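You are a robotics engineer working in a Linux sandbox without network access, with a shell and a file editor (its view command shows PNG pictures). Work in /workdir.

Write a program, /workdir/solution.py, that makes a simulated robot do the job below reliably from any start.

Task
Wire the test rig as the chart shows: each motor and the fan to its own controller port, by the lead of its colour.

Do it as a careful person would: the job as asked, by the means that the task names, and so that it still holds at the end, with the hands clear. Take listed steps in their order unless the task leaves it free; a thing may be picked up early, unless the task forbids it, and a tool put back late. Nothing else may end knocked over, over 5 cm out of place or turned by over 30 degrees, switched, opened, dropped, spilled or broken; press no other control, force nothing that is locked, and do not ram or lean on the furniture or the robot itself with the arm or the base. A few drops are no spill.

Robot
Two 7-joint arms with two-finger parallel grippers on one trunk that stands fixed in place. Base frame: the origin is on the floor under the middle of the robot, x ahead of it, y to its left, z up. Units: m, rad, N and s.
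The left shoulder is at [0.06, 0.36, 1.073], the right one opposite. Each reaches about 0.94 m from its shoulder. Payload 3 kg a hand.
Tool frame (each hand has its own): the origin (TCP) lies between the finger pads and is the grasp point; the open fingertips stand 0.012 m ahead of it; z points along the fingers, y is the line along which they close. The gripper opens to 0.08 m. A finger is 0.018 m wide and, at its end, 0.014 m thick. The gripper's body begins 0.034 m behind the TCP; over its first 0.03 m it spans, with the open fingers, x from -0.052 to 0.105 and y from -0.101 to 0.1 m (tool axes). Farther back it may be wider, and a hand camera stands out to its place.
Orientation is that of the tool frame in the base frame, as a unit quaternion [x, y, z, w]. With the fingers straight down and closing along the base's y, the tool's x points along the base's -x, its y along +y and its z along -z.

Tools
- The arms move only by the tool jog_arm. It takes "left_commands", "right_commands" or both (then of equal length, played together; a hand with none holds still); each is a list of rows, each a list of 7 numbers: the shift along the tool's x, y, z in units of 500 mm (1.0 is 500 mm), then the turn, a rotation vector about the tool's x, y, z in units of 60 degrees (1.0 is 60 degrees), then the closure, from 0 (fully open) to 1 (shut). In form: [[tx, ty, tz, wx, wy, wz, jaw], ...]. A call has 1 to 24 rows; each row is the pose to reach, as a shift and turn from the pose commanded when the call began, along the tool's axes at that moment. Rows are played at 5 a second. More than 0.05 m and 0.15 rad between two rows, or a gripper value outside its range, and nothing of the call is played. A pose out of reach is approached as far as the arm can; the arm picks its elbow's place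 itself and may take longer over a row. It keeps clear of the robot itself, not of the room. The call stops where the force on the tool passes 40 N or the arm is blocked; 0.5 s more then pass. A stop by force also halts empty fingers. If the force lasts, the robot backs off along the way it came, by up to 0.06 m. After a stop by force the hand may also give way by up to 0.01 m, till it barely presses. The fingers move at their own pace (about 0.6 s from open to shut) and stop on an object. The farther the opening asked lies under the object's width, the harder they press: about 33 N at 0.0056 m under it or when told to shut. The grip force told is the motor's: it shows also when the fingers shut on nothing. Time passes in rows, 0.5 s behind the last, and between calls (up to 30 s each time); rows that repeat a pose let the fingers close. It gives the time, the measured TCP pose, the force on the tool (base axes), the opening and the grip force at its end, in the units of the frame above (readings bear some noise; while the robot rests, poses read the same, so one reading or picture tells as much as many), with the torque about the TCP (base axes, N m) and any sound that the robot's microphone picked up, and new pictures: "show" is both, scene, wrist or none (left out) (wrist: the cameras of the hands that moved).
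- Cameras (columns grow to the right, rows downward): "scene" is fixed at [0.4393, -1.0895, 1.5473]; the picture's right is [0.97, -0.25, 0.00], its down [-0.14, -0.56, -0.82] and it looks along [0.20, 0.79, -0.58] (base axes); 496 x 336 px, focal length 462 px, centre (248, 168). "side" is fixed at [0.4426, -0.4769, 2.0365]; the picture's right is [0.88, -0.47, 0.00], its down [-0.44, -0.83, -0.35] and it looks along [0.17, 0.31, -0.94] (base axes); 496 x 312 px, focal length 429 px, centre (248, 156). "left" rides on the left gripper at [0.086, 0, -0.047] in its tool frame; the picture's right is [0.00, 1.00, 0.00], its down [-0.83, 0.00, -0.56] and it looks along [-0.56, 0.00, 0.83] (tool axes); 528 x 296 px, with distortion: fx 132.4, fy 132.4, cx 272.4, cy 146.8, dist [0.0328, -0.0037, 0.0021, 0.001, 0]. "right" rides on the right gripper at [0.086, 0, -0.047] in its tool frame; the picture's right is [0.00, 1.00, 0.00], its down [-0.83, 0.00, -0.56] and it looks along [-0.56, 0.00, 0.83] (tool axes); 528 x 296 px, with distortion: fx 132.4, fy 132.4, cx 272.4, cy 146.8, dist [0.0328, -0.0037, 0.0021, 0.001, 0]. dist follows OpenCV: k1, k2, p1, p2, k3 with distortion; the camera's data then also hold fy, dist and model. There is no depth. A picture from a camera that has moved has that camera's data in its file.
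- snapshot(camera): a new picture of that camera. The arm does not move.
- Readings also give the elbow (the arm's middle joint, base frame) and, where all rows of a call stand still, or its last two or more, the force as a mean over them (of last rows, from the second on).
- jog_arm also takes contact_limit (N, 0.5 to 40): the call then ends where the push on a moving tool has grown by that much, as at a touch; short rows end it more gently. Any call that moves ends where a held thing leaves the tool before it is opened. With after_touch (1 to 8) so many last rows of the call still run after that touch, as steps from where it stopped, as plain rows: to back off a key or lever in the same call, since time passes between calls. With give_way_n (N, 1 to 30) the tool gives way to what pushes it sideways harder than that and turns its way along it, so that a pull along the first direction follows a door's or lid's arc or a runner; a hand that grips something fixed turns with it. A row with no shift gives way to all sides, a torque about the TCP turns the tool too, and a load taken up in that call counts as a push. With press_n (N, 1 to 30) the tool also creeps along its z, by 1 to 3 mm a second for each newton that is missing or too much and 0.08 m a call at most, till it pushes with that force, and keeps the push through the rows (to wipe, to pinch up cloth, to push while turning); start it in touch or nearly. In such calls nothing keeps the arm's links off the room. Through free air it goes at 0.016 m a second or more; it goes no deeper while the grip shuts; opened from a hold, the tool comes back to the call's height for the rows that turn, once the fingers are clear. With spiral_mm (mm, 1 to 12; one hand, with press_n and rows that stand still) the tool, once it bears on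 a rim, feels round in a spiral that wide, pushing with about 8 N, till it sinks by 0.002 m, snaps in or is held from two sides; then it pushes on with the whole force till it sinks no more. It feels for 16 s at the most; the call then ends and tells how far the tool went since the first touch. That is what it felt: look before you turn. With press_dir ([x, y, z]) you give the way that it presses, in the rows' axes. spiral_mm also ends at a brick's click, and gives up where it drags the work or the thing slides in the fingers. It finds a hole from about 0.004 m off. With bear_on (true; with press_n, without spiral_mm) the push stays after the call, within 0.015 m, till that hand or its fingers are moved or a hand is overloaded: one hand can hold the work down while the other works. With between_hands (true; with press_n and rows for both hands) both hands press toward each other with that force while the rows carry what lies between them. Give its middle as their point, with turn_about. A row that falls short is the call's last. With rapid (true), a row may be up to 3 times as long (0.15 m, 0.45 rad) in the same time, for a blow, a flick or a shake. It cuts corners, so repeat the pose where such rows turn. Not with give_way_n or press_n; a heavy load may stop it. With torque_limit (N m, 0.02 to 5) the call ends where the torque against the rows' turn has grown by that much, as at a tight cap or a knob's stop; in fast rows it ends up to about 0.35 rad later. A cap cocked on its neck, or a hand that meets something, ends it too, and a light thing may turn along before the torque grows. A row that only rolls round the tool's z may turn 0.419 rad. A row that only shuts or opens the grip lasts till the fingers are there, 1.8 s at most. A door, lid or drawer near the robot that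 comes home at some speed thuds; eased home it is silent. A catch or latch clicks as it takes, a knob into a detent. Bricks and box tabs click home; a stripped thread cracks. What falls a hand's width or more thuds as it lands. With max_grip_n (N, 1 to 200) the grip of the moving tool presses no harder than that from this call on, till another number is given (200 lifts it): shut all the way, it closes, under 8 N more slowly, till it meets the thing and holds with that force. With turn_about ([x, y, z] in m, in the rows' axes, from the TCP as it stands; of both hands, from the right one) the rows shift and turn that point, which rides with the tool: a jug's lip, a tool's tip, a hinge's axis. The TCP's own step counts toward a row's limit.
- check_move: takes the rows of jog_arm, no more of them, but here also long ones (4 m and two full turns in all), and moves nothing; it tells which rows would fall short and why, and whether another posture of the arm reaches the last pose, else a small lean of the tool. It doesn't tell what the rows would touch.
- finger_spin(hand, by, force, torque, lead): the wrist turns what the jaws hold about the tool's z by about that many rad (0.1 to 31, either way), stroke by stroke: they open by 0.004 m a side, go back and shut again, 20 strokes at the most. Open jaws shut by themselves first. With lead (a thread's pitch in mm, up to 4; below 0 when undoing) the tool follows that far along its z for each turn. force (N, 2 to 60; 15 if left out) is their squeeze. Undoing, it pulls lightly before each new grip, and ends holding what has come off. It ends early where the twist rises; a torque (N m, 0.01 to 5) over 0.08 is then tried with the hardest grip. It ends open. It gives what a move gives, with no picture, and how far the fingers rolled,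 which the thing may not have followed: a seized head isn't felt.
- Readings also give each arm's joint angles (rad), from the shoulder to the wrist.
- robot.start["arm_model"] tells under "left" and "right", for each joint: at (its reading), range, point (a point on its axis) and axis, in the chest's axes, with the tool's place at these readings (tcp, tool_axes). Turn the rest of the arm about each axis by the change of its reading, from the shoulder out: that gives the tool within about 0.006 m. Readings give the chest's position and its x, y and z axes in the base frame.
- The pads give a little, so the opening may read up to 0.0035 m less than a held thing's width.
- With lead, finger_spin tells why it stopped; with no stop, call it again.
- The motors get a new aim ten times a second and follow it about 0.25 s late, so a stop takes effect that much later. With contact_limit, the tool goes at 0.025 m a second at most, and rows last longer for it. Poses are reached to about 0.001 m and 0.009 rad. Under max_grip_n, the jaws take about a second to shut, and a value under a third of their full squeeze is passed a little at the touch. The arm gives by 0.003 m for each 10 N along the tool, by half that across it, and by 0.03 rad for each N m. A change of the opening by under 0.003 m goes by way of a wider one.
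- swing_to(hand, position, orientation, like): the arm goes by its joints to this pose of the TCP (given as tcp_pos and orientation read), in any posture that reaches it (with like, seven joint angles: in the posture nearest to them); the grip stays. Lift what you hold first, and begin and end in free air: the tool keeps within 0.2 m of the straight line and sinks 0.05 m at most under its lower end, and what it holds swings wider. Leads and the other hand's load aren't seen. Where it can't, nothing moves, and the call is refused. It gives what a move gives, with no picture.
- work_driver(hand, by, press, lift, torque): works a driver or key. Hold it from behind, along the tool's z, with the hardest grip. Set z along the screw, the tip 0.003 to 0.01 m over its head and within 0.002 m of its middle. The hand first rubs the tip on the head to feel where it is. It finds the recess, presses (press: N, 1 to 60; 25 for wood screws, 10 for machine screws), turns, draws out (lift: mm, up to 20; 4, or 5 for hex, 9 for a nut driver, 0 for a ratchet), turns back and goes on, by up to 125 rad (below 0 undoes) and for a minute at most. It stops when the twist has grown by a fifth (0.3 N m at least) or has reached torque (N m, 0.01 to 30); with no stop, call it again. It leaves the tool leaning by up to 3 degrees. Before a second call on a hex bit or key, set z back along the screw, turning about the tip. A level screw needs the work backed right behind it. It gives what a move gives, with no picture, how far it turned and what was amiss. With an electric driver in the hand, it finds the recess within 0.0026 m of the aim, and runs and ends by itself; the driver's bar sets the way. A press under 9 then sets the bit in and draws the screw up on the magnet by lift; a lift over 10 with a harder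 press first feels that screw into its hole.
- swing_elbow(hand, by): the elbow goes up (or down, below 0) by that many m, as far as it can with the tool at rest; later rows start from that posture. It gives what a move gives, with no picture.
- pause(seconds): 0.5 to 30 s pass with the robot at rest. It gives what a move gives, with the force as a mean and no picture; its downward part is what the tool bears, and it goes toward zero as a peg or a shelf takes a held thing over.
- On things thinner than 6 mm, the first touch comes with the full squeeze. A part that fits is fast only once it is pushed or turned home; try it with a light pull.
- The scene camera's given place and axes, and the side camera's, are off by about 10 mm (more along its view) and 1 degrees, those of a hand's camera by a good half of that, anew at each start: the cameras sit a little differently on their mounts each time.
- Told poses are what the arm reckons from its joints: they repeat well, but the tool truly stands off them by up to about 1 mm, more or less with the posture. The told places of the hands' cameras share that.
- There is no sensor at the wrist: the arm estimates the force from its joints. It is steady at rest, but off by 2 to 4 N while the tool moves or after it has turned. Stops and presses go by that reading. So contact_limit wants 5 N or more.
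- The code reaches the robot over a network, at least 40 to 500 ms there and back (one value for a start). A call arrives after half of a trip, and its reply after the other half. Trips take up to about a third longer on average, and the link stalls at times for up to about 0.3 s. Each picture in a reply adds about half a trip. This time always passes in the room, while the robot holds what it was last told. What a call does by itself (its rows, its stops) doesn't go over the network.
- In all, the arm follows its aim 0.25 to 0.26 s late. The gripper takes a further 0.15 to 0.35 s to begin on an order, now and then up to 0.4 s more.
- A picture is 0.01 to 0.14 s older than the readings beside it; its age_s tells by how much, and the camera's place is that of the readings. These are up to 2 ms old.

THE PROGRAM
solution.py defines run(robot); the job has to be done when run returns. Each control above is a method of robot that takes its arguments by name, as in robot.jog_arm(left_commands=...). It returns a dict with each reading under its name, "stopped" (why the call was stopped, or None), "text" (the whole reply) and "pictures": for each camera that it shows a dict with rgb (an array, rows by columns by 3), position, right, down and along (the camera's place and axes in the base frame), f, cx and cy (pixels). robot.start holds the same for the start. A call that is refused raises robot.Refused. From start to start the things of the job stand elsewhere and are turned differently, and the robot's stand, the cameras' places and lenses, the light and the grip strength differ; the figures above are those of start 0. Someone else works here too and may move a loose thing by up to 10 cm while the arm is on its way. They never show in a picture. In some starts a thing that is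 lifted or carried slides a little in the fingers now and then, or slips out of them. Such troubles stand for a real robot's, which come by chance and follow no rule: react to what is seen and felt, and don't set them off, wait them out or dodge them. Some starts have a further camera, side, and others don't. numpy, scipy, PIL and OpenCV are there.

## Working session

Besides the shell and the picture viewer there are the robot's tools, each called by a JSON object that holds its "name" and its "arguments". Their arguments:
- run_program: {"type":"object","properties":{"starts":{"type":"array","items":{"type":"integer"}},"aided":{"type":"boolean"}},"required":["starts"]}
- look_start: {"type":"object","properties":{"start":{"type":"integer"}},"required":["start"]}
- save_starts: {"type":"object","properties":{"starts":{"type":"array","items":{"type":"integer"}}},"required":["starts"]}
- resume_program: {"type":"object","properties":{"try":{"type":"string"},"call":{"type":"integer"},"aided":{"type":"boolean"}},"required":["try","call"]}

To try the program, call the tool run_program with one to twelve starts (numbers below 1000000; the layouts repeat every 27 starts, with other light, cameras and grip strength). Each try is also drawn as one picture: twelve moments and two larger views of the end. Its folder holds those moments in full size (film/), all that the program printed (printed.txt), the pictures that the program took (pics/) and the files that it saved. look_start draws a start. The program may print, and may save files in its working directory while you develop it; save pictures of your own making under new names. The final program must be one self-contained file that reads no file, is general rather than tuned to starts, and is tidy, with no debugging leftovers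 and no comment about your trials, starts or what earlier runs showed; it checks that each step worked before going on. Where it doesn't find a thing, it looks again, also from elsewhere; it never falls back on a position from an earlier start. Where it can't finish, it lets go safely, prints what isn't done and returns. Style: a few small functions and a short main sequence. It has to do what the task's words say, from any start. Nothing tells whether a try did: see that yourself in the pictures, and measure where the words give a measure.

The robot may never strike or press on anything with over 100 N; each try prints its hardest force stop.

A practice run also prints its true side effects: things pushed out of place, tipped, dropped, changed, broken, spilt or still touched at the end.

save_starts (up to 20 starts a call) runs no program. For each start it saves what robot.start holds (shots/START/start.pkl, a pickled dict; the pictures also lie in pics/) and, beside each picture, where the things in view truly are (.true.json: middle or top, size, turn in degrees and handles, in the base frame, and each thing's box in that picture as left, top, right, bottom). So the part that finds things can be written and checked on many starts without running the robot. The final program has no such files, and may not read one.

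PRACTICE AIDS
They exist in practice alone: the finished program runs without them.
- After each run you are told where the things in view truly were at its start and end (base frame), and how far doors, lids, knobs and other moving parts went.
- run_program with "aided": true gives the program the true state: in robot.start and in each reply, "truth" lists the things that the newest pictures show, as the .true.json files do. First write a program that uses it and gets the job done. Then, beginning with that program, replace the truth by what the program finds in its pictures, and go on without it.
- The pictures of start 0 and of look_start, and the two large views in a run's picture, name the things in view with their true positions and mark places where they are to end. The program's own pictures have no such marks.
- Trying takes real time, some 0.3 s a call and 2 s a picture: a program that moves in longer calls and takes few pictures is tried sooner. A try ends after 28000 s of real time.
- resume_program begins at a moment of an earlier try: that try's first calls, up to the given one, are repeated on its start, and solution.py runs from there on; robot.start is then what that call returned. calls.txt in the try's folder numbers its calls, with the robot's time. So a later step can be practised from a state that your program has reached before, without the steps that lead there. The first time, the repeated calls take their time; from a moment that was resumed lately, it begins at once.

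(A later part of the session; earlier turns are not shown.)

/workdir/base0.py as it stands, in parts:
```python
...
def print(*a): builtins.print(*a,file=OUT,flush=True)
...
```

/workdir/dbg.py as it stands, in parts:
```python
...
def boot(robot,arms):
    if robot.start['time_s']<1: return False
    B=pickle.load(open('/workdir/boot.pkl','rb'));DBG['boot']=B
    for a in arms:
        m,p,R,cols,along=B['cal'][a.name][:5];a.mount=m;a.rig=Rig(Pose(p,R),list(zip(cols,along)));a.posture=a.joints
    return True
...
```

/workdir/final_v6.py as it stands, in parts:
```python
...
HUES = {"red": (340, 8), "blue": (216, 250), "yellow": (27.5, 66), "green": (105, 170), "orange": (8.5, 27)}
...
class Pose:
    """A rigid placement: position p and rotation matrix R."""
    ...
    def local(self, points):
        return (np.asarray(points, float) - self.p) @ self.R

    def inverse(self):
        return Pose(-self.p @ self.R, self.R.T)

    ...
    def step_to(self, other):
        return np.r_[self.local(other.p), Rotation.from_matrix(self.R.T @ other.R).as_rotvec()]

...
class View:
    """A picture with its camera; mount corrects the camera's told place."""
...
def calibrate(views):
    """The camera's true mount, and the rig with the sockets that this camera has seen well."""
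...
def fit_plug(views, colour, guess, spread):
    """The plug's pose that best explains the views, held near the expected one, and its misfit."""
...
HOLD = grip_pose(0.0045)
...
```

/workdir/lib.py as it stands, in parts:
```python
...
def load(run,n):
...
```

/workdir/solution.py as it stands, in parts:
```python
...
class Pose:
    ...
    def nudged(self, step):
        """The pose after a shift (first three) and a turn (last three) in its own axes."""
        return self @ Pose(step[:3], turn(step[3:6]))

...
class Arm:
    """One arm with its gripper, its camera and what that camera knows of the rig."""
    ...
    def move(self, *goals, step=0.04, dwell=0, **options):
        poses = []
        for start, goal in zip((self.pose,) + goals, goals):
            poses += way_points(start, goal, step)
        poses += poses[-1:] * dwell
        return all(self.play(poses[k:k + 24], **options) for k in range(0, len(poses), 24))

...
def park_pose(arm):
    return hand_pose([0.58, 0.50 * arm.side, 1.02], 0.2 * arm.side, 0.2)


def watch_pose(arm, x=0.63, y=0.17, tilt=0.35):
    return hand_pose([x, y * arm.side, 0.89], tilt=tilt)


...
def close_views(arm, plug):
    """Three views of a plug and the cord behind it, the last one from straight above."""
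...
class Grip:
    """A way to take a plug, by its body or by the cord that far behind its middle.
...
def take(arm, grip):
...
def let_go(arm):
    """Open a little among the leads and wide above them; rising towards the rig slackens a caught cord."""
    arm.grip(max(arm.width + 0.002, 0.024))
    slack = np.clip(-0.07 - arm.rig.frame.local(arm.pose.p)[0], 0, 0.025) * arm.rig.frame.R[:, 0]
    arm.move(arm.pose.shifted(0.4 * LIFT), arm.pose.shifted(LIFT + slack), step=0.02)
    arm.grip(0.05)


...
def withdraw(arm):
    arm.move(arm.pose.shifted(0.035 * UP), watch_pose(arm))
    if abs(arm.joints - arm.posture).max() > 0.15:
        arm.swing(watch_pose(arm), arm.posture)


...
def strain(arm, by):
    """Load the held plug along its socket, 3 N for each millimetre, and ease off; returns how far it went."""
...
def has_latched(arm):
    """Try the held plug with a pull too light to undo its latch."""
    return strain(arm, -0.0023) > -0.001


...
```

```bash
cd /workdir && cat > t_ih3.py <<'EOF'
import sys,pickle,glob,json
from final_v6 import *
out=[]
for d in sorted(glob.glob('runs/01[1-9]_*')):
  try: L=pickle.load(open(d+'/log.pkl','rb'));D=pickle.load(open(d+'/dbg.pkl','rb'));D['cal']
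  except Exception as e: print(d,'skip');continue
  for k,e in enumerate(L):
        if e['call']=='snapshot':
            n=e['args']['camera'];r=L[k-1]
            if 0.0135<r.get(n+'_gripper_width',0)<0.0165:
                P=Pose(r[n+'_tcp_pos'],Rotation.from_quat(r[n+'_orientation']).as_matrix())
                m,p,R,cols,along=D['cal'][n][:5]
                s=int(np.argmin(abs(Pose(p,R).local(P.p)[1]-along)))
                T=[t for t in e.get('truth',[]) if t['name']==cols[s]+' plug' and np.linalg.norm(P.p-t['centre'])<0.025]
                out.append((d[5:],k,n,s,cols[s],e['pictures'][n],m,P.p,P.R,T))
def pic(f):
    j=json.load(open(f[:-3]+'json'));j['rgb']=cv2.imread(f)[...,::-1];return j
v=View(out[0][5]);cam=Pose(*out[0][7:9]).inverse()@v.told
for d in sorted(glob.glob('runs/020_*')):
    for n in('left','right'):
        F=sorted(glob.glob(d+f'/pics/*_{n}.png'))
        m,rig=calibrate([View(pic(f)) for f in F[:10]])
        for f in F[10:]:
            j=json.load(open(f[:-3]+'json'))
            if abs(j['position'][0]-0.806)<0.003 and abs(j['position'][2]-0.886)<0.0025:
                p=pic(f);P=View(p).told@cam.inverse();dd=abs(rig.frame.local(P.p)[1]-rig.along);s=int(dd.argmin())
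                if dd.min()<0.004: out.append((d[5:],int(f.split('/')[-1][:3]),n,s,rig.colours[s],p,m,P.p,P.R,[]))
pickle.dump(out,open('held.pkl','wb'));print(len(out))
EOF
python t_ih3.py; cat > t_ih4.py <<'EOF'
import pickle
from final_v6 import *
np.set_printoptions(precision=1,suppress=True,linewidth=200)
H=pickle.load(open('held.pkl','rb'));R=[]
SP=np.array([0.003,0.0007,0.002,0.01,0.3,0.01])
for run,k,n,s,c,pic,m,p,Rm,T in H:
    v=View(pic,m);e=Pose(p,Rm)@HOLD.inverse()
    f,mis=fit_plug([v],c,e,SP);x=e.step_to(f)
    R.append(np.r_[x[:3]*1e3,np.degrees(x[3:]),mis*100,np.degrees(np.arcsin(f.R[2,0])),T[0].get('tilt',90)-90 if T else np.nan])
R=np.array(R);pickle.dump(R,open('heldfit.pkl','wb'))
print(np.percentile(R[:,:8],[0,1,5,25,50,75,95,99,100],axis=0))
for h,r in zip(H,R):
    if abs(r[4]-np.median(R[:,4]))>4 or abs(r[8])>2: print(h[:5],r)
ok=~np.isnan(R[:,8]);print(ok.sum(),np.mean(R[ok,7]-R[ok,8]),np.std(R[ok,7]-R[ok,8]))
for c in HUES:
    i=np.array([h[4]==c for h in H]);print(c,np.median(R[i],0),np.std(R[i,4]))
EOF
python t_ih4.py
```

```text
runs/018_start112 skip
745
[[ -2.6  -2.   -5.2  -1.4 -26.6  -1.3  29.1  -5.4]
 [ -2.1  -1.6  -4.6  -0.4 -19.   -0.9  30.7  -3.2]
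 [ -1.5  -1.   -3.6  -0.2 -15.5  -0.6  33.4  -1.8]
 [ -0.3  -0.2  -2.4  -0.   -7.8  -0.2  37.5   1. ]
 [  0.8   0.2  -1.4   0.1  -3.9  -0.   39.4   3.9]
 [  1.7   0.7  -0.3   0.2  -1.    0.2  41.5   7.8]
 [  3.1   1.4   1.7   0.5   1.8   0.5  45.1  15.7]
 [  4.2   1.7   3.1   1.4   3.3   0.7  50.2  19.2]
 [  5.3   2.3   5.3   1.8   5.6   1.1  60.2  26.5]]
('011_start16', 84, 'right', 7, 'yellow') [ 0.9 -0.4 -1.5  0.1 -7.  -0.  45.6  7.3  4. ]
('011_start16', 170, 'right', 8, 'green') [-0.5  0.1 -1.5  0.   1.5 -0.1 38.9 -1.5  0. ]
('011_start16', 264, 'left', 2, 'red') [-1.  -0.2 -2.1  0.2  0.3 -0.  40.1 -0.1  0. ]
('011_start16', 312, 'right', 4, 'yellow') [ 1.1 -0.3 -1.8 -0.1 -4.1  0.  43.5  4.4 -4. ]
('011_start16', 495, 'left', 1, 'blue') [-0.8  0.5 -2.1  0.2  5.6 -0.4 43.7 -5.4 -5. ]
('011_start16', 580, 'left', 3, 'blue') [  4.9   0.4   5.3   0.  -22.8   0.2  40.2  22.6   4. ]
('011_start16', 616, 'left', 3, 'blue') [-0.2 -0.2 -2.6  0.1  1.  -0.9 41.9 -1.3  0. ]
('011_start17', 59, 'left', 3, 'blue') [  4.2  -0.    2.6   0.1 -17.1  -0.2  52.7  16.9   0. ]
('011_start17', 155, 'right', 9, 'orange') [  1.7  -0.3  -1.6  -0.  -10.4   0.   41.2  10.4   0. ]
('011_start17', 252, 'right', 5, 'green') [-1.4 -0.1 -3.8 -0.   1.9 -0.7 33.3 -2.  -1. ]
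('011_start18', 248, 'right', 6, 'orange') [  1.3  -0.1  -1.7   0.2 -12.5   0.2  41.7  12.9  -1. ]
('011_start18', 297, 'right', 5, 'green') [-0.8  0.1 -2.9  0.1  0.7 -0.  32.9 -0.6  0. ]
('011_start20', 84, 'left', 2, 'red') [  1.2   0.3  -1.3   0.6 -18.1   0.3  37.7  18.   20. ]
('011_start20', 109, 'left', 1, 'blue') [-2.3 -0.5 -4.   0.1  2.4  0.  41.3 -2.5 -1. ]
('011_start20', 157, 'right', 7, 'yellow') [ 0.   0.9 -2.6  0.2 -7.4  0.3 46.8  7.7 17. ]
('011_start20', 182, 'right', 5, 'green') [-0.7  1.3 -2.1 -0.1 -3.  -0.3 31.4  3.4  3. ]
('011_start22', 59, 'right', 9, 'orange') [ 0.1  1.2 -0.8  0.1 -7.7  0.3 43.5  7.6  6. ]
('011_start22', 84, 'left', 1, 'blue') [-0.7  1.  -1.8  0.   0.5  0.1 39.  -0.5  0. ]
('011_start22', 109, 'left', 0, 'red') [-0.3  0.9 -1.3  0.  -5.9  0.1 41.3  5.5  3. ]
('011_start22', 251, 'right', 3, 'blue') [ 0.3  0.2 -3.4 -0.1 -5.8  0.  38.6  6.1  5. ]
('011_start22', 275, 'right', 5, 'green') [-2.1  0.7 -2.6  0.1  1.9  0.5 31.6 -1.9  1. ]
('011_start22', 300, 'right', 6, 'orange') [  3.5   0.8   0.6   0.3 -19.    0.1  40.9  19.1   0. ]
('011_start23', 59, 'right', 8, 'green') [-1.7  1.  -4.7  0.   1.6  0.  35.6 -1.8  1. ]
('011_start23', 131, 'left', 1, 'blue') [-1.3  0.1 -2.4  0.2  0.8 -0.7 39.2 -1.1  2. ]
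('011_start23', 175, 'right', 5, 'green') [-0.4  1.3 -2.8 -0.   1.6 -0.3 30.9 -1.4  0. ]
('011_start23', 225, 'right', 7, 'yellow') [ 0.9  0.1 -3.  -0.2 -8.3 -0.4 40.3  8.3  1. ]
('011_start23', 296, 'left', 2, 'red') [-0.5  0.6 -2.2  0.2  0.6  0.2 34.3 -0.2  1. ]
('011_start23', 382, 'right', 3, 'blue') [ 0.7  1.2 -1.5  0.1  0.7  0.1 42.5 -0.7 -3. ]
('011_start24', 59, 'right', 5, 'green') [-0.1  0.6 -0.8 -0.   0.4 -0.1 35.5 -0.3  0. ]
('011_start24', 83, 'right', 8, 'green') [-0.5 -0.1 -2.8 -0.1  1.1 -0.3 34.6 -1.2  0. ]
('011_start24', 107, 'right', 6, 'orange') [ 1.2  0.2 -2.4  0.1 -8.  -0.2 39.3  8.2  0. ]
('011_start24', 230, 'right', 7, 'yellow') [  1.7  -1.3   0.1   0.2 -12.9  -0.5  45.8  12.9   0. ]
('011_start24', 274, 'right', 3, 'blue') [-0.7 -0.4 -1.8  0.1  0.4 -0.7 33.6 -0.3  0. ]
('011_start25', 131, 'left', 2, 'red') [-1.3 -1.1 -3.5 -0.2  3.2 -0.4 38.4 -3.2 -2. ]
('011_start25', 155, 'right', 5, 'green') [-0.  -0.7 -0.8  0.2  0.5  0.2 38.1 -0.6  0. ]
('011_start25', 274, 'left', 1, 'blue') [ 1.  -0.9 -1.2 -1.2 -4.4 -1.3 41.9  4.4 -4. ]
('011_start35', 59, 'right', 9, 'orange') [  2.5   0.9  -1.4   0.3 -13.2   0.1  37.7  13.1   1. ]
('011_start35', 107, 'right', 5, 'green') [-1.7  1.  -2.5  0.1  0.9  0.6 33.4 -0.9  0. ]
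('011_start35', 132, 'right', 6, 'orange') [ 2.5  1.7 -0.7  0.2 -9.7 -0.  37.8  9.7  0. ]
('011_start35', 156, 'right', 7, 'yellow') [  1.8   0.9  -2.1  -0.  -10.3   0.1  36.4  10.7   0. ]
('011_start35', 206, 'right', 3, 'blue') [  2.2   0.7   1.2   0.  -17.8  -0.1  47.2  18.    1. ]
('011_start37', 83, 'right', 4, 'yellow') [ 3.  -0.7  0.7  0.  -8.4 -0.3 41.2  8.5  0. ]
('011_start37', 177, 'left', 0, 'red') [  4.4   0.1   1.9  -0.  -16.8   0.   44.   17.    0. ]
('011_start37', 226, 'right', 7, 'yellow') [ 2.2 -0.6 -1.9  0.2 -9.  -0.  40.2  9.   0. ]
('011_start37', 276, 'right', 6, 'orange') [  2.1  -0.6  -0.3   0.1 -12.3  -0.1  38.7  12.1   0. ]
('011_start37', 300, 'right', 9, 'orange') [  1.6  -1.3  -0.4   0.  -11.5  -0.2  42.   11.7   0. ]
('011_start38', 59, 'left', 7, 'yellow') [-0.5  0.7 -3.5 -0.1  0.6  0.1 39.4 -0.5  0. ]
('011_start38', 84, 'right', 8, 'green') [-0.8  0.2 -3.7  0.1  2.4  0.5 34.7 -2.5  0. ]
('011_start38', 108, 'left', 5, 'green') [-0.4  1.  -1.8 -0.1  1.2  0.1 35.9 -1.2  0. ]
('011_start38', 180, 'left', 4, 'yellow') [  3.2   0.8   0.7  -0.1 -18.3  -0.   42.6  18.2   0. ]
('011_start38', 205, 'left', 2, 'red') [-1.   0.3 -1.9 -0.   4.3  0.4 38.6 -4.5 -4. ]
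('011_start38', 254, 'left', 1, 'blue') [  0.6   0.7  -2.4   0.2 -13.2   0.1  50.3  13.2   0. ]
('012_start28', 60, 'right', 8, 'green') [-1.5  0.9 -3.3  0.4  0.2  0.6 43.1 -0.5  0. ]
('012_start28', 110, 'right', 5, 'green') [-0.5  0.9 -1.7 -0.1  0.5  0.1 37.3 -0.3  0. ]
('012_start28', 184, 'right', 6, 'orange') [ 1.4  1.  -2.6  0.  -8.7 -0.1 40.6  8.7  0. ]
('012_start28', 235, 'left', 1, 'blue') [-2.   0.4 -3.6  0.   0.9 -0.4 40.7 -1.   1. ]
('012_start30', 60, 'left', 5, 'green') [-0.7 -0.2 -0.8 -0.1  1.  -0.6 38.  -1.   0. ]
('012_start30', 111, 'right', 9, 'orange') [ 2.1 -1.1 -0.8  0.2 -8.8  0.1 42.6  8.9  0. ]
('012_start30', 137, 'right', 6, 'orange') [  2.5  -0.6  -0.3  -0.1 -12.4   0.   38.3  12.8   1. ]
('012_start30', 187, 'right', 7, 'yellow') [  1.3  -0.7  -2.4  -0.  -11.1   0.   38.6  11.1  -1. ]
('012_start30', 212, 'left', 4, 'yellow') [-1.6 -0.1 -1.9  0.4  1.6  0.7 42.5 -1.2 -2. ]
('012_start30', 237, 'left', 2, 'red') [-1.  -0.6 -2.4  0.2  0.6 -0.2 38.4 -0.4  1. ]
('012_start30', 262, 'left', 0, 'red') [-1.1 -0.3 -2.1  0.1  0.4  0.1 38.2  0.   1. ]
('012_start30', 314, 'left', 3, 'blue') [-1.1 -0.5 -1.6  0.1  1.3 -0.4 43.  -1.2  0. ]
('012_start41', 393, 'right', 7, 'yellow') [  3.1   0.6   1.6   0.4 -14.9   0.1  45.5  15.    0. ]
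('012_start41', 420, 'right', 8, 'green') [-0.7  0.4 -1.3  0.2  0.2 -0.1 34.2 -0.1 -1. ]
('012_start41', 447, 'right', 5, 'green') [-0.9  0.6 -0.2  0.2  0.9  0.3 29.8 -1.   0. ]
('012_start41', 473, 'right', 4, 'yellow') [ 2.8  0.3  1.1  0.  -8.   0.2 39.3  8.   0. ]
('012_start42', 238, 'right', 8, 'green') [-0.1  0.5 -2.2  0.  -7.9 -0.  31.7  8.2 18. ]
('012_start42', 263, 'right', 8, 'green') [-1.6 -0.2 -2.5  0.   1.8 -0.1 35.6 -1.7  0. ]
('012_start42', 321, 'left', 1, 'blue') [  3.5   0.5   2.3   0.2 -17.6   0.7  54.8  17.6   0. ]
('012_start42', 355, 'right', 3, 'blue') [-2.3 -0.3 -3.8  0.1  4.4  0.2 35.4 -4.   0. ]
('012_start42', 388, 'right', 5, 'green') [-1.5  0.3 -2.8  0.   0.8  0.  29.1 -0.6  2. ]
('012_start42', 514, 'right', 4, 'yellow') [  2.3  -0.    0.4   0.2 -15.6  -0.   41.4  15.7   0. ]
('012_start43', 248, 'right', 4, 'yellow') [  3.    0.2   2.1   0.1 -11.9   0.4  43.2  12.    1. ]
('012_start43', 273, 'left', 1, 'blue') [-1.2 -0.1 -1.5  0.2  0.3 -0.1 37.2 -0.4  0. ]
('012_start50', 60, 'right', 8, 'green') [-0.8  0.8 -2.   0.5  0.4 -0.6 35.9 -0.1  0. ]
('012_start50', 282, 'right', 7, 'yellow') [ 1.4  0.7 -1.2  0.6 -9.1 -0.3 39.5  9.1  0. ]
('012_start50', 308, 'right', 5, 'green') [-2.6  0.9 -3.   0.3  2.7 -0.2 30.7 -2.5  0. ]
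('012_start51', 110, 'right', 6, 'orange') [ 1.6 -0.8 -0.2 -0.  -9.3 -0.3 39.2  9.4  0. ]
('012_start51', 205, 'right', 7, 'yellow') [ 3.2 -0.5  0.2 -0.2 -8.2 -0.1 43.6  8.1  3. ]
('012_start51', 230, 'left', 4, 'yellow') [ 2.2 -0.6 -1.1  0.2 -9.7 -0.3 39.1 10.   0. ]
('012_start51', 281, 'left', 1, 'blue') [-1.   0.  -2.9  0.   0.7 -0.  38.1 -0.6  0. ]
('012_start52', 76, 'right', 5, 'green') [-0.8  0.1 -1.7  0.1  1.1  0.  33.4 -0.7  1. ]
('012_start52', 118, 'right', 8, 'green') [-1.4  0.3 -3.5  0.2  0.8  0.3 39.  -0.6  0. ]
('012_start52', 178, 'right', 9, 'orange') [  3.   -0.    2.    0.6 -16.3   0.1  45.4  16.3  -1. ]
('012_start52', 275, 'right', 4, 'yellow') [  2.9   0.    0.2   0.1 -14.7  -0.2  45.3  14.7   0. ]
('012_start53', 60, 'right', 8, 'green') [-0.2 -0.5 -1.2 -0.1  0.5 -0.3 38.1 -0.8  0. ]
('012_start53', 86, 'right', 5, 'green') [-1.1 -0.4 -3.4 -0.   1.9 -0.  34.3 -2.   0. ]
('012_start53', 184, 'left', 1, 'blue') [-2.2 -1.  -2.3  0.1  3.6  0.2 38.4 -3.8 -1. ]
('012_start53', 210, 'right', 3, 'blue') [-1.7 -0.6 -3.2  0.2  0.5 -0.4 38.1 -0.1  1. ]
('012_start53', 235, 'right', 7, 'yellow') [ 0.7  0.1 -2.4  0.  -6.9  0.3 44.6  7.1  3. ]
('012_start53', 260, 'right', 4, 'yellow') [ 1.6 -0.5 -2.   0.  -9.8 -0.  39.2 10.2  0. ]
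('012_start61', 85, 'right', 8, 'green') [-1.   0.3 -1.3  0.1  0.6 -0.1 32.9 -0.5  1. ]
('012_start61', 263, 'right', 3, 'blue') [  3.8   0.7   2.1   0.3 -13.6   0.1  51.   13.6   0. ]
('012_start62', 130, 'right', 5, 'green') [-0.4  1.5 -1.  -0.1  0.5  0.1 33.7 -0.5  0. ]
('012_start62', 302, 'left', 2, 'red') [ 0.5  1.8 -0.3  0.5  0.4  0.7 40.5 -0.6 -2. ]
('012_start62', 372, 'left', 1, 'blue') [-0.8  1.2 -2.   0.3  1.4  0.  40.4 -1.6  0. ]
('012_start62', 439, 'left', 1, 'blue') [-0.8  1.1 -1.1  0.2  0.7  0.  41.7 -0.8  1. ]
('012_start62', 487, 'left', 1, 'blue') [ 1.   1.3 -1.   0.1  0.3  0.1 42.3 -0.8 -1. ]
('012_start62', 513, 'left', 3, 'blue') [  2.7   1.7   1.3   0.4 -14.    0.3  52.4  14.2   4. ]
('012_start65', 86, 'left', 5, 'green') [-1.1  0.7 -1.4  0.   0.8 -0.1 32.4 -1.1  0. ]
('012_start65', 111, 'right', 6, 'orange') [  2.8   0.8  -0.5   0.1 -12.3   0.   36.6  12.2   0. ]
('012_start65', 136, 'right', 9, 'orange') [  1.4  -0.1  -2.7   0.1 -11.3   0.2  40.1  11.3   0. ]
('012_start65', 183, 'left', 7, 'yellow') [  1.9   0.7  -2.9  -0.1 -10.3  -0.3  39.7  10.5   1. ]
('012_start65', 208, 'left', 4, 'yellow') [ 1.7  0.4 -0.6 -0.  -8.4  0.3 44.3  8.6  2. ]
('012_start65', 258, 'left', 2, 'red') [-1.7  0.3 -2.6  0.1  2.9  0.6 38.7 -3.2 -3. ]
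('013_start55', 60, 'right', 8, 'green') [-0.5 -0.2 -1.6  0.1  1.7 -0.3 40.8 -1.9  0. ]
('013_start55', 86, 'right', 7, 'yellow') [  1.4  -0.4  -1.3   0.2 -11.3  -0.2  43.2  11.4   0. ]
('013_start55', 112, 'right', 5, 'green') [ 1.1 -0.  -0.4  0.1  0.6 -0.3 33.3 -0.8  0. ]
('013_start55', 138, 'left', 4, 'yellow') [ 2.2 -0.6 -0.7 -0.2 -9.6 -0.2 40.2  9.6  0. ]
('013_start55', 192, 'right', 9, 'orange') [  3.    0.1   1.8   0.4 -16.    0.5  43.4  15.8   0. ]
('013_start55', 218, 'left', 1, 'blue') [-2.  -0.3 -3.3  0.1  2.3  0.2 38.6 -2.2  0. ]
('013_start55', 245, 'left', 3, 'blue') [-1.2 -0.2 -2.3  0.2  1.7  0.3 37.1 -1.5  0. ]
('013_start57', 113, 'right', 9, 'orange') [  2.    0.9  -0.4  -0.2 -10.7   0.1  40.2  10.6   1. ]
('013_start57', 140, 'right', 6, 'orange') [  1.8   0.7  -0.7  -0.2 -11.1  -0.1  37.8  11.6   0. ]
('013_start57', 192, 'right', 7, 'yellow') [ 1.2  0.5 -2.8  0.  -9.5 -0.  39.9  9.6  0. ]
('013_start57', 218, 'left', 2, 'red') [ 0.5  0.4 -2.2  0.  -3.8  0.  40.9  3.7  3. ]
('013_start57', 245, 'left', 0, 'red') [-1.4  0.3 -2.4  0.1  0.6  0.4 40.2 -0.7 -1. ]
('013_start57', 272, 'left', 4, 'yellow') [  2.5   0.4   0.3   0.1 -16.4   0.1  42.4  16.6  -4. ]
('013_start57', 298, 'left', 1, 'blue') [-0.6  0.6 -3.1 -0.   0.6  0.2 40.1 -0.5  0. ]
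('013_start57', 326, 'left', 3, 'blue') [-1.9  0.  -3.1 -0.1  2.6 -0.4 38.8 -2.8  0. ]
('013_start68', 60, 'left', 2, 'red') [ 0.1  0.5 -2.3  0.8  0.4 -0.6 34.6 -0.4  0. ]
('013_start68', 87, 'left', 0, 'red') [-0.8  0.2 -2.   0.6  1.5 -1.1 36.  -1.7  0. ]
('013_start68', 140, 'right', 9, 'orange') [  1.7  -0.   -0.4   0.1 -10.7  -0.5  39.6  10.6   0. ]
('013_start68', 190, 'right', 5, 'green') [-1.3  0.5 -2.6  0.1  2.2  0.4 31.4 -2.2  0. ]
('013_start68', 240, 'left', 1, 'blue') [-0.8  0.2 -1.8  0.5  1.1 -0.6 40.8 -0.9  1. ]
('013_start68', 267, 'right', 3, 'blue') [-0.  -0.3 -2.2  0.1  1.1 -0.4 38.1 -1.   0. ]
('013_start69', 133, 'right', 6, 'orange') [  1.2   0.5  -1.3  -0.1 -10.5   0.1  37.   10.6   1. ]
('013_start69', 284, 'left', 1, 'blue') [ 1.3  1.  -1.1 -0.1 -9.5 -0.2 38.9  9.4  0. ]
('013_start70', 60, 'right', 5, 'green') [-1.3  0.2 -4.  -0.2  3.  -0.5 29.1 -2.8  0. ]
('013_start70', 86, 'right', 8, 'green') [ 0.5  0.2 -0.3  0.  -5.2 -0.5 33.2  5.3  4. ]
('013_start70', 112, 'right', 6, 'orange') [ 1.3  0.3 -3.6 -0.  -7.9 -0.2 35.3  7.7 -1. ]
('013_start70', 139, 'right', 9, 'orange') [ 1.3 -0.3 -2.8 -0.1 -8.6 -0.3 37.9  9.   1. ]
('013_start70', 214, 'left', 1, 'blue') [-0.7 -0.  -1.8 -0.   1.2 -0.3 32.9 -1.   0. ]
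('013_start70', 320, 'right', 7, 'yellow') [  2.2   0.3  -0.6   0.1 -19.    0.   41.3  19.3   0. ]
('013_start70', 369, 'right', 4, 'yellow') [  1.3  -0.2  -3.9   0.  -10.7   0.1  37.7  10.9   0. ]
('013_start70', 394, 'right', 4, 'yellow') [  1.8  -0.2  -2.6  -0.1 -11.1  -0.1  38.2  11.1   0. ]
('013_start70', 419, 'right', 7, 'yellow') [  1.4  -0.1  -2.4  -0.1 -11.5  -0.5  39.3  11.5   0. ]
('013_start70', 445, 'right', 7, 'yellow') [ 0.4 -0.4 -4.4 -0.2 -9.1 -0.5 39.4  9.2  1. ]
('013_start70', 470, 'right', 4, 'yellow') [  1.5   0.2  -3.   -0.1 -11.1   0.1  38.6  11.    0. ]
('013_start70', 495, 'right', 4, 'yellow') [ 1.4  0.2 -2.9 -0.  -8.   0.1 38.1  7.9  0. ]
('013_start70', 520, 'right', 7, 'yellow') [ 0.4  0.2 -5.2 -0.1 -6.4 -0.3 38.2  6.4 -4. ]
('013_start70', 596, 'right', 4, 'yellow') [ 1.5 -0.3 -2.8 -0.1 -9.2 -0.3 39.2  9.2  1. ]
('013_start70', 672, 'right', 4, 'yellow') [  2.    0.2  -1.6   0.  -13.    0.1  39.1  12.7   0. ]
('013_start70', 697, 'right', 4, 'yellow') [  2.    1.1  -1.5  -0.1 -10.8   0.2  38.7  10.7   0. ]
('013_start70', 723, 'right', 7, 'yellow') [  1.    0.4  -2.6  -0.1 -11.9  -0.2  41.5  11.8   0. ]
('013_start70', 797, 'right', 4, 'yellow') [  1.1  -0.2  -3.2  -0.  -13.3  -0.1  37.7  13.5   0. ]
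('013_start70', 872, 'right', 4, 'yellow') [  1.5   0.   -3.   -0.  -11.3   0.   37.5  11.2   0. ]
('013_start70', 973, 'right', 4, 'yellow') [  0.8  -0.1  -3.9  -0.1 -10.5   0.1  37.2  10.4   0. ]
('013_start70', 998, 'right', 4, 'yellow') [ 1.5 -0.2 -2.5 -0.  -8.6  0.1 38.7  8.7  0. ]
('013_start70', 1024, 'right', 7, 'yellow') [  1.    0.4  -3.   -0.  -12.   -0.1  38.5  12.4   4. ]
('013_start70', 1051, 'right', 4, 'yellow') [ 0.9 -0.1 -2.4  0.  -9.  -0.1 39.6  9.3  0. ]
('013_start70', 1076, 'right', 4, 'yellow') [  2.1  -0.3  -1.6  -0.  -13.6  -0.2  39.3  13.5   0. ]
('013_start70', 1102, 'right', 4, 'yellow') [ 1.6  0.2 -2.3 -0.  -9.2  0.1 39.6  9.   0. ]
('013_start70', 1128, 'right', 4, 'yellow') [  1.2   0.1  -3.5  -0.1 -10.2  -0.   36.1  10.5   0. ]
('013_start70', 1177, 'right', 4, 'yellow') [  2.3   0.5  -1.9  -0.2 -11.8   0.1  36.1  12.    0. ]
('013_start70', 1204, 'right', 4, 'yellow') [ 1.6  0.  -3.4 -0.  -8.5 -0.1 36.9  8.6  1. ]
('013_start70', 1230, 'right', 4, 'yellow') [ 1.3  0.2 -3.1 -0.  -8.5  0.2 39.1  8.5  0. ]
< truncated lines 171-180 >
...-8.8 -0.3 40.   8.9 -1. ]
('013_start78', 237, 'left', 4, 'yellow') [ 2.5 -0.2 -0.5  0.3 -9.  -0.1 34.7  9.  -1. ]
('013_start78', 262, 'right', 4, 'yellow') [ 1.8 -0.4 -0.9 -0.2 -8.2 -0.1 41.1  8.1  0. ]
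('013_start78', 289, 'left', 2, 'red') [ 3.3 -0.7  1.7 -0.  -6.7  0.  37.   6.7  4. ]
('013_start78', 315, 'left', 0, 'red') [ 1.4 -0.2 -0.7  0.2 -4.1 -0.1 37.5  4.2  3. ]
('013_start78', 342, 'right', 3, 'blue') [-0.  -0.6 -2.6 -0.1  1.  -0.3 36.6 -1.1  0. ]
('013_start79', 136, 'right', 6, 'orange') [  2.6  -1.4  -1.4   0.1 -17.4  -0.1  37.   17.5   0. ]
('013_start79', 163, 'right', 9, 'orange') [  3.1  -1.9  -0.6   0.  -10.9  -0.1  42.1  10.6   0. ]
('013_start79', 237, 'right', 7, 'yellow') [  2.4  -1.6  -2.4  -0.1 -10.   -0.3  41.4   9.6  -1. ]
('013_start79', 264, 'left', 4, 'yellow') [  4.2  -0.1   2.8   0.4 -16.3   0.1  43.7  16.8   1. ]
('013_start80', 60, 'right', 8, 'green') [-0.1 -0.8 -2.2  0.  -8.9 -0.3 39.3  9.1  1. ]
('013_start80', 112, 'right', 6, 'orange') [  2.2  -1.   -0.7   0.1 -13.2  -0.1  39.4  13.3   0. ]
('013_start80', 139, 'right', 9, 'orange') [  1.4  -1.9  -2.1   0.1 -17.   -0.   41.5  17.3   0. ]
('013_start80', 188, 'left', 1, 'blue') [-1.5 -0.8 -3.1 -0.1  0.7 -0.5 42.1 -0.6  0. ]
('013_start80', 215, 'right', 3, 'blue') [ 1.5 -1.6 -0.4  0.2 -8.7 -0.1 41.1  8.8  0. ]
('013_start80', 241, 'right', 7, 'yellow') [  1.7  -1.3  -2.5   0.1 -12.1   0.3  43.1  12.    2. ]
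('013_start80', 268, 'right', 4, 'yellow') [  3.8  -1.3   0.2   0.2 -12.7   0.2  38.2  12.9   0. ]
('013_start88', 86, 'right', 8, 'green') [ 1.4 -0.2  1.1  1.5 -5.  -0.3 36.5  5.3  5. ]
('013_start88', 113, 'right', 6, 'orange') [  3.1  -0.4   1.    0.2 -10.6   0.1  41.6  10.6   4. ]
('013_start88', 139, 'right', 9, 'orange') [  1.1  -1.6  -0.3   0.2 -13.1   0.1  44.7  13.4   1. ]
('013_start88', 189, 'right', 7, 'yellow') [  1.8  -0.4  -1.6   0.9 -10.4   0.4  41.7  10.3   0. ]
('013_start89', 108, 'right', 8, 'green') [-1.3 -0.5 -2.4  0.   1.  -0.4 38.1 -1.   0. ]
('013_start89', 188, 'right', 6, 'orange') [  2.7   0.6   0.2   0.4 -10.2   0.5  44.3  10.2  14. ]
('013_start89', 296, 'left', 2, 'red') [ 0.2 -0.2 -0.3  0.2  1.1 -0.4 38.7 -1.2 -3. ]
('013_start89', 352, 'left', 1, 'blue') [  2.6   0.6   1.1   0.2 -11.8   0.1  49.2  11.6   0. ]
('013_start92', 112, 'right', 6, 'orange') [  2.1  -0.5  -1.7  -0.2 -12.5  -0.8  39.   12.8   0. ]
('013_start92', 138, 'right', 9, 'orange') [  2.6  -0.6  -0.4   0.  -15.5  -0.6  38.5  15.8   0. ]
('013_start92', 234, 'left', 7, 'yellow') [  1.7   0.1  -2.1  -0.1 -12.4  -0.1  39.7  12.6   0. ]
('013_start92', 260, 'left', 4, 'yellow') [  3.1  -0.3   0.2   0.2 -15.5  -0.2  40.7  15.3   0. ]
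('017_start108', 247, 'right', 7, 'yellow') [ 1.5  1.1 -2.4  0.  -7.9  0.4 38.8  8.1  nan]
('017_start110', 174, 'right', 5, 'green') [-2.1  0.5 -3.2  0.   3.9 -0.4 32.9 -3.6  nan]
('017_start110', 282, 'left', 1, 'blue') [ 0.1  0.5 -1.2  0.1  0.4  0.1 39.8 -0.1  nan]
('017_start110', 335, 'left', 0, 'red') [  4.4   0.1   3.1   0.2 -20.3   0.2  42.7  20.6   nan]
('017_start112', 87, 'left', 2, 'red') [-1.8 -0.4 -1.6  0.2  1.7 -0.5 37.4 -1.3  nan]
('017_start112', 287, 'right', 9, 'orange') [  3.   -0.    0.2   0.5 -12.8   0.2  40.7  12.8   nan]
('017_start112', 411, 'right', 5, 'green') [-1.2  0.5 -2.1  0.1  2.7 -0.1 29.5 -2.6  nan]
('017_start113', 86, 'right', 9, 'orange') [ 2.5  1.2  0.7 -0.2 -8.2  0.  40.1  8.2  nan]
('017_start113', 139, 'right', 5, 'green') [-1.3  0.6 -2.3  0.1  0.6 -0.1 36.2 -0.5  nan]
('017_start113', 166, 'left', 4, 'yellow') [  1.9   0.3  -0.5   0.2 -13.7   0.1  43.2  13.6   nan]
('017_start113', 194, 'right', 6, 'orange') [ 3.8  0.8  1.7  0.4 -8.2  0.1 39.8  8.4  nan]
('017_start113', 220, 'left', 3, 'blue') [-0.   0.3 -2.   0.1  1.4  0.3 42.2 -0.8  nan]
('017_start113', 247, 'left', 2, 'red') [ 0.1  0.4 -1.9  0.   0.4  0.2 38.1  0.1  nan]
('017_start113', 274, 'left', 1, 'blue') [-0.6 -0.2 -2.4  0.1  1.7 -0.4 42.2 -1.8  nan]
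('017_start114', 113, 'left', 1, 'blue') [-1.   1.7 -0.9 -0.2  1.8  0.3 41.  -1.7  nan]
('017_start114', 242, 'right', 8, 'green') [-0.2  1.4 -1.9  0.   1.3  0.3 40.1 -1.3  nan]
('017_start114', 293, 'right', 5, 'green') [-1.3  1.2 -2.  -0.1  3.  -0.4 37.8 -2.6  nan]
('017_start117', 111, 'right', 6, 'orange') [  1.6   0.8  -1.9  -0.1 -12.    0.1  39.   12.1   nan]
('017_start117', 191, 'right', 4, 'yellow') [ 1.8  0.8 -2.   0.1 -8.   0.4 41.4  8.   nan]
('017_start117', 241, 'right', 7, 'yellow') [  1.5   0.9  -2.7  -0.2 -11.4   0.1  40.5  11.7   nan]
('017_start117', 292, 'left', 3, 'blue') [-0.4  0.6 -2.9  0.2  0.5  0.1 38.5 -0.5  nan]
('017_start117', 318, 'left', 1, 'blue') [-1.9  1.2 -3.4  0.3  3.8  0.8 37.3 -3.8  nan]
('017_start117', 344, 'left', 2, 'red') [-2.   0.4 -4.2  0.1  1.9 -0.1 34.5 -1.8  nan]
('017_start117', 371, 'left', 0, 'red') [-2.   1.1 -3.8  0.2  2.6 -0.3 37.  -2.8  nan]
('017_start118', 138, 'right', 4, 'yellow') [ 1.  -1.1 -0.4  0.3 -8.8  0.  43.6  8.6  nan]
('017_start118', 191, 'right', 7, 'yellow') [ 2.  -0.8 -0.4  0.3 -9.3 -0.3 42.1  9.3  nan]
('017_start118', 219, 'right', 6, 'orange') [  1.9  -0.5  -0.9   0.2 -10.3  -0.3  43.7  10.4   nan]
('017_start120', 164, 'right', 6, 'orange') [ 3.6 -0.1  3.6  0.4 -9.2 -0.  42.2  9.   nan]
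('017_start120', 242, 'left', 3, 'blue') [-1.1 -0.1 -3.2 -0.   1.9 -0.5 38.  -1.8  nan]
('017_start121', 140, 'right', 9, 'orange') [ 2.1  0.1  0.9  0.1 -8.  -0.1 38.   8.1  nan]
('017_start121', 193, 'right', 4, 'yellow') [ 3.6  0.2  0.6  0.1 -9.5 -0.  36.2  9.4  nan]
('017_start125', 60, 'left', 3, 'blue') [  2.3   1.3   0.    0.2 -14.1   0.5  46.9  14.    nan]
('017_start125', 165, 'right', 4, 'yellow') [ 1.3  0.8 -2.  -0.  -8.7  0.3 39.3  8.7  nan]
('017_start125', 271, 'right', 8, 'green') [  3.    0.8   2.4   0.4 -19.    0.2  57.7  18.9   nan]
('017_start125', 422, 'right', 5, 'green') [-1.3  1.1 -2.  -0.1  0.7  0.  34.7 -0.6  nan]
('017_start126', 60, 'right', 4, 'yellow') [ 3.1 -1.6  2.2 -0.  -8.5 -0.3 44.9  8.4  nan]
('017_start126', 113, 'left', 1, 'blue') [-1.8 -1.1 -3.4  0.3  2.1  0.2 40.5 -2.5  nan]
('017_start126', 320, 'right', 6, 'orange') [ 0.7 -0.9 -1.6  0.  -8.4 -0.2 41.3  8.3  nan]
('017_start127', 137, 'right', 7, 'yellow') [  0.8   0.   -1.8   0.  -10.7   0.1  43.   10.7   nan]
('017_start127', 190, 'left', 1, 'blue') [-2.3  0.  -4.7  0.2  0.7 -0.1 39.4 -0.7  nan]
('017_start127', 241, 'left', 3, 'blue') [-1.7  0.1 -3.7  0.2  2.2  0.  38.3 -2.5  nan]
('017_start127', 267, 'right', 5, 'green') [  2.7  -0.   -0.1  -0.  -17.1   0.2  50.   17.1   nan]
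('017_start127', 347, 'right', 9, 'orange') [  2.7   0.2  -1.3   0.4 -17.3   0.3  41.9  17.4   nan]
('019_start109', 60, 'right', 8, 'green') [-1.6 -0.5 -2.2 -0.1  2.1  0.3 38.9 -1.8  nan]
('019_start109', 87, 'right', 7, 'yellow') [ 0.9 -0.2 -2.2 -0.1 -8.3 -0.4 43.3  8.4  nan]
('019_start109', 139, 'left', 4, 'yellow') [  1.8  -0.7  -1.6   0.2 -17.1  -0.   42.5  17.    nan]
('019_start109', 217, 'right', 9, 'orange') [  2.   -0.4  -0.9   0.  -11.4  -0.   43.3  11.8   nan]
('019_start111', 60, 'left', 5, 'green') [-0.4 -0.6 -2.3  0.3  0.2  0.2 31.5 -0.3  nan]
('019_start111', 86, 'right', 9, 'orange') [  2.4  -0.6  -1.6  -0.3 -10.8  -0.6  35.3  10.5   nan]
('019_start111', 139, 'right', 6, 'orange') [ 1.3 -0.3 -1.7 -0.2 -9.1 -0.1 33.1  9.1  nan]
('019_start111', 214, 'right', 7, 'yellow') [  1.9  -0.6  -2.3  -0.5 -10.4  -0.8  34.2  10.5   nan]
('019_start111', 346, 'left', 3, 'blue') [-1.8 -0.4 -1.7  0.2  0.3 -0.4 35.8  0.1  nan]
('019_start115', 60, 'right', 5, 'green') [ 0.4 -1.  -1.8  0.1  0.2 -0.1 36.1 -0.1  nan]
('019_start115', 326, 'left', 0, 'red') [  3.4  -0.4   3.1  -0.  -19.9   0.1  60.2  19.8   nan]
('019_start116', 106, 'right', 5, 'green') [-1.  -0.2 -1.5  0.   0.4  0.1 30.6  0.1  nan]
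('019_start116', 136, 'right', 8, 'green') [-0.5 -0.2 -1.5  0.1  2.6 -0.2 32.3 -2.5  nan]
('019_start116', 190, 'right', 6, 'orange') [ 2.3  0.1  0.2 -0.1 -8.  -0.2 38.7  8.1  nan]
('019_start116', 217, 'right', 7, 'yellow') [  2.5  -0.4  -0.3  -0.  -15.5  -0.4  43.   15.7   nan]
('019_start116', 243, 'left', 4, 'yellow') [  4.1  -0.    2.1   0.1 -20.1  -0.1  40.7  20.2   nan]
('019_start116', 352, 'left', 1, 'blue') [  5.3   0.3   3.9   0.  -26.6  -0.   34.3  26.5   nan]
('019_start119', 60, 'right', 8, 'green') [-0.9  0.3 -2.5  0.1  0.2  0.3 38.6 -0.2  nan]
('019_start119', 86, 'left', 5, 'green') [-2.5  0.9 -3.1 -0.1  3.   0.1 34.8 -2.6  nan]
('019_start119', 187, 'left', 7, 'yellow') [ 1.   0.3 -1.1 -0.2 -9.1 -0.4 42.4  9.3  nan]
('019_start119', 239, 'left', 1, 'blue') [-1.5  0.6 -2.4 -0.1  0.4  0.1 42.5 -0.1  nan]
('019_start119', 319, 'left', 3, 'blue') [-1.7  0.2 -3.  -0.   3.4 -0.1 41.1 -3.1  nan]
('019_start122', 163, 'right', 9, 'orange') [ 1.6 -0.2 -1.2 -0.5 -9.1 -0.8 40.8  9.6  nan]
('019_start122', 344, 'right', 7, 'yellow') [ 1.9  0.4 -1.2 -0.1 -8.3 -0.4 42.1  8.1  nan]
('019_start123', 160, 'right', 6, 'orange') [  2.    0.3  -1.2  -0.2 -16.   -0.2  38.6  16.4   nan]
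('019_start123', 187, 'right', 9, 'orange') [ 0.6  0.3 -3.5 -0.3 -9.6 -0.2 40.8  9.6  nan]
('019_start123', 418, 'right', 4, 'yellow') [ 1.2  0.  -3.  -0.2 -9.4 -0.3 39.8  9.4  nan]
('019_start124', 60, 'right', 5, 'green') [-1.   1.3 -3.2 -0.1  1.1  0.3 34.  -0.8  nan]
('019_start124', 86, 'right', 8, 'green') [-0.5  0.1 -3.3 -0.1  1.9 -0.  37.3 -1.7  nan]
('019_start124', 112, 'right', 6, 'orange') [ 1.6  0.7 -1.8 -0.3 -8.6 -0.5 38.3  8.7  nan]
('019_start124', 216, 'left', 4, 'yellow') [  3.5   0.9   1.1   0.1 -10.7   0.5  39.8  11.1   nan]
('019_start131', 137, 'right', 9, 'orange') [  1.6   0.3  -1.1   0.  -10.1  -0.2  39.   10.1   nan]
('019_start131', 340, 'right', 4, 'yellow') [  2.9  -0.5   0.6   0.  -17.8  -0.1  41.5  17.8   nan]
('019_start131', 426, 'right', 5, 'green') [-1.5  0.5 -4.2  0.   0.2  0.1 30.8 -0.5  nan]
('019_start132', 60, 'right', 5, 'green') [-2.   0.4 -3.6  0.1  1.7 -0.  33.4 -1.5  nan]
('019_start132', 112, 'right', 6, 'orange') [ 1.9  0.6 -1.9  0.1 -9.7  0.  36.4  9.7  nan]
('019_start132', 211, 'right', 7, 'yellow') [  1.    0.4  -3.8   0.3 -10.9   0.4  37.7  10.9   nan]
('019_start132', 237, 'left', 4, 'yellow') [  1.7   0.3  -2.3  -0.2 -12.4  -0.1  38.4  13.    nan]
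('019_start133', 60, 'right', 5, 'green') [-0.3  0.1 -1.1 -0.2  0.4 -0.3 36.2 -0.6  nan]
('019_start133', 240, 'right', 4, 'yellow') [  3.1   0.1   0.3  -0.1 -16.4  -0.1  41.3  16.4   nan]
('019_start134', 87, 'right', 5, 'green') [-0.8 -0.4 -1.4 -0.   0.6 -0.5 33.1 -0.3  nan]
('019_start134', 269, 'right', 4, 'yellow') [  1.5  -0.9  -0.9   0.4 -14.2  -0.1  42.7  14.3   nan]
('020_start128', 106, 'left', 2, 'red') [  2.1   1.7  -0.1   1.5 -11.2  -0.6  41.5  11.3   nan]
('020_start128', 137, 'left', 1, 'blue') [  2.9   1.6   0.9   0.4 -14.1   0.4  46.   13.7   nan]
('020_start128', 169, 'right', 3, 'blue') [  3.1   1.5   1.3   0.1 -16.6   0.1  50.2  17.2   nan]
('020_start128', 252, 'right', 4, 'yellow') [  2.    1.7   0.   -0.  -13.    0.5  43.7  13.    nan]
('020_start128', 335, 'right', 6, 'orange') [  2.3   1.8  -0.9   0.2 -14.9   0.3  43.3  15.2   nan]
('020_start128', 362, 'right', 9, 'orange') [  2.2   1.6  -1.3   0.3 -15.    0.4  43.8  14.8   nan]
('020_start128', 390, 'right', 8, 'green') [  3.4   1.6   1.5   0.1 -15.4  -0.1  49.   15.5   nan]
('020_start129', 306, 'left', 0, 'red') [-2.3  0.9 -4.1 -0.1  3.  -0.3 33.6 -2.9  nan]
('020_start129', 363, 'left', 1, 'blue') [ 1.2  1.  -0.8  0.1  0.3  0.1 38.9 -0.2  nan]
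('020_start129', 220, 'right', 6, 'yellow') [  2.6   0.3   0.8  -1.4 -15.   -0.2  44.8  15.5   nan]
('020_start129', 249, 'right', 5, 'orange') [  3.3   0.7   1.1  -0.4 -11.5   0.4  40.   11.6   nan]
('020_start129', 278, 'right', 8, 'orange') [  4.5   0.3   2.6  -1.4 -20.3   0.2  42.8  20.6   nan]
('020_start130', 429, 'left', 1, 'blue') [-0.4  0.8 -1.6  0.1  1.6  0.3 41.4 -1.4  nan]
('020_start130', 167, 'right', 9, 'orange') [  2.5   1.3   1.7   1.5 -14.6  -0.7  47.6  14.8   nan]
('020_start130', 330, 'right', 4, 'yellow') [  2.5   0.9   1.3   1.6 -14.4  -0.6  47.7  14.2   nan]
('020_start130', 359, 'right', 5, 'green') [ 1.6  1.1  0.1  0.9  1.  -0.9 36.4 -0.9  nan]
('020_start138', 273, 'left', 4, 'yellow') [  3.    1.4  -0.3  -0.1 -17.9   0.2  45.4  17.7   nan]
('020_start138', 245, 'right', 5, 'yellow') [ 1.7  0.7 -3.1 -0.1 -8.9 -0.3 41.6  8.9  nan]
('020_start142', 370, 'left', 0, 'red') [  2.7   0.8   1.4   0.1 -20.5  -0.2  42.   20.3   nan]
('020_start142', 108, 'right', 8, 'green') [ 1.1  0.9 -0.5  0.3  0.3 -0.7 35.1 -0.   nan]
('020_start143', 279, 'left', 4, 'yellow') [  1.4   0.9  -1.4   0.1 -12.2   0.1  41.6  12.4   nan]
('020_start143', 337, 'left', 2, 'red') [-0.4  0.9 -2.9  0.1  2.2 -0.2 38.2 -2.4  nan]
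('020_start143', 397, 'left', 1, 'blue') [  1.9   1.   -0.2   0.  -11.9   0.   47.4  11.7   nan]
('020_start143', 132, 'right', 5, 'green') [  4.    0.8   2.8  -0.1 -16.3  -0.1  48.3  16.2   nan]
('020_start143', 162, 'right', 8, 'green') [ 1.5  0.7 -0.5 -0.1  0.4 -0.3 42.2 -0.6  nan]
('020_start143', 220, 'right', 6, 'orange') [  1.8   1.   -1.4  -0.1 -15.1   0.   40.6  15.1   nan]
('020_start143', 250, 'right', 7, 'yellow') [  2.3   0.9  -1.1   0.1 -12.2   0.1  41.1  12.4   nan]
('020_start151', 252, 'left', 4, 'yellow') [  4.2   0.2   2.8   0.1 -18.9   0.2  40.5  18.7   nan]
('020_start151', 365, 'left', 0, 'red') [  3.7   0.    1.8   0.3 -12.9   0.2  42.7  13.1   nan]
('020_start151', 137, 'right', 5, 'orange') [  2.7  -0.7   0.3  -0.2 -14.2  -0.5  45.2  13.9   nan]
('020_start151', 309, 'right', 2, 'blue') [ 1.2 -0.7 -0.8 -0.   0.7 -0.3 43.3 -0.8  nan]
('020_start158', 287, 'left', 0, 'red') [  3.2   0.7   0.5   0.3 -15.    0.1  44.5  15.    nan]
('020_start158', 413, 'right', 3, 'blue') [  2.4   1.1   1.2   0.1 -10.    0.1  50.7  10.1   nan]
('020_start158', 494, 'right', 5, 'green') [  2.9   1.3   1.7   0.3 -12.2   0.   49.6  12.2   nan]
('020_start159', 276, 'left', 4, 'yellow') [  2.    1.3   0.4  -0.3 -15.9   0.1  43.3  16.    nan]
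('020_start159', 332, 'left', 1, 'blue') [-1.3  1.6 -3.4 -0.1  3.3  0.4 38.7 -3.1  nan]
('020_start159', 359, 'left', 2, 'red') [  2.5   1.1  -0.5  -0.1 -15.6   0.1  46.6  15.4   nan]
('020_start159', 74, 'right', 5, 'green') [  2.2   1.6   0.5   0.1 -11.9   0.1  44.7  11.9   nan]
('020_start159', 106, 'right', 8, 'green') [  3.4   1.5   1.6  -0.2 -13.4   0.1  49.5  13.6   nan]
('020_start159', 138, 'right', 6, 'orange') [  1.9   1.7  -0.5  -0.  -12.    0.1  42.   11.7   nan]
('020_start159', 304, 'right', 3, 'blue') [  2.    1.2   0.1  -0.  -11.5  -0.1  45.7  11.4   nan]
('020_start160', 277, 'left', 4, 'yellow') [  3.    0.7   1.6  -0.1 -18.5  -0.3  44.   18.7   nan]
401 4.562740576489613 5.125697884931631
red [ 0.2  0.3 -1.1  0.1 -2.5  0.  37.9  2.7  nan] 4.326522776073958
blue [ 0.1  0.2 -1.3  0.1 -1.  -0.1 39.8  1.2  nan] 5.302710271105526
yellow [ 1.4  0.2 -1.8  0.  -7.9  0.  41.1  7.8  nan] 4.180745197581228
green [-0.4  0.3 -1.5  0.  -0.7 -0.  35.9  0.7  nan] 4.072664171769575
orange [ 1.6  0.2 -1.   0.  -7.  -0.  40.5  7.   nan] 4.198455283183526
```

```bash
cd /workdir && cat mkboot.py && cat > exp9.py <<'EOF'

@spied
def run(robot):
    arms = [Arm(robot, "left"), Arm(robot, "right")]
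    for a in arms:
        a.move(watch_pose(a))
    boot(robot, arms)
    rng = np.random.default_rng(int(robot.start['time_s']))
    DBG['seated'] = S = []
    def rec(a, k, asked):
        seat, c = a.rig.seats[k], a.rig.colours[k]
        close_views(a, seat)
        pics = [d['pictures'][a.name] for d in LOG[-7:] if d['call'] == 'snapshot'][-3:]
        t = [t for t in LOG[-1]['truth'] if t['name'] == c + ' plug' and abs(t['centre'][1] - seat.p[1]) < 0.02][0]
        S.append((k, c, pics, a.mount, seat.p, seat.R, t, asked))
        return t['tilt'] - 90
    out = []
    for k in range(10):
        a = max(arms, key=lambda a: a.side * a.rig.seats[k].p[1])
        for o in set(arms) - {a}: o.move(park_pose(o))
        t0 = rec(a, k, 0)
        seat = a.rig.seats[k].nudged([-0.002, 0, 0, 0, 0, 0])
        take(a, Grip(seat, seat))
        ang = -t0 if abs(t0) > 3 else int(rng.choice([-6, -4, 4, 6, 8]))
        mouth = a.rig.seats[k].nudged([0.0165, 0, 0, 0, 0, 0])
        a.move(mouth.nudged([0, 0, 0, 0, -np.radians(ang), 0]) @ mouth.inverse() @ a.pose, dwell=2)
        strain(a, 0.007); ok = has_latched(a)
        let_go(a)
        out.append((t0, ang, rec(a, k, ang), int(ok)))
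        withdraw(a)
    print(out)
EOF
python mkboot.py 019_start115 504; cat dbg.py src/*.py exp9.py > solution.py
```

```text
import sys,pickle
D=pickle.load(open(f'runs/{sys.argv[1]}/dbg.pkl','rb'))
pickle.dump(dict(cal=D['cal'],latched=[int(c) for c in sys.argv[2]],tries=[int(c) for c in sys.argv[-1]]),open('boot.pkl','wb'))
```

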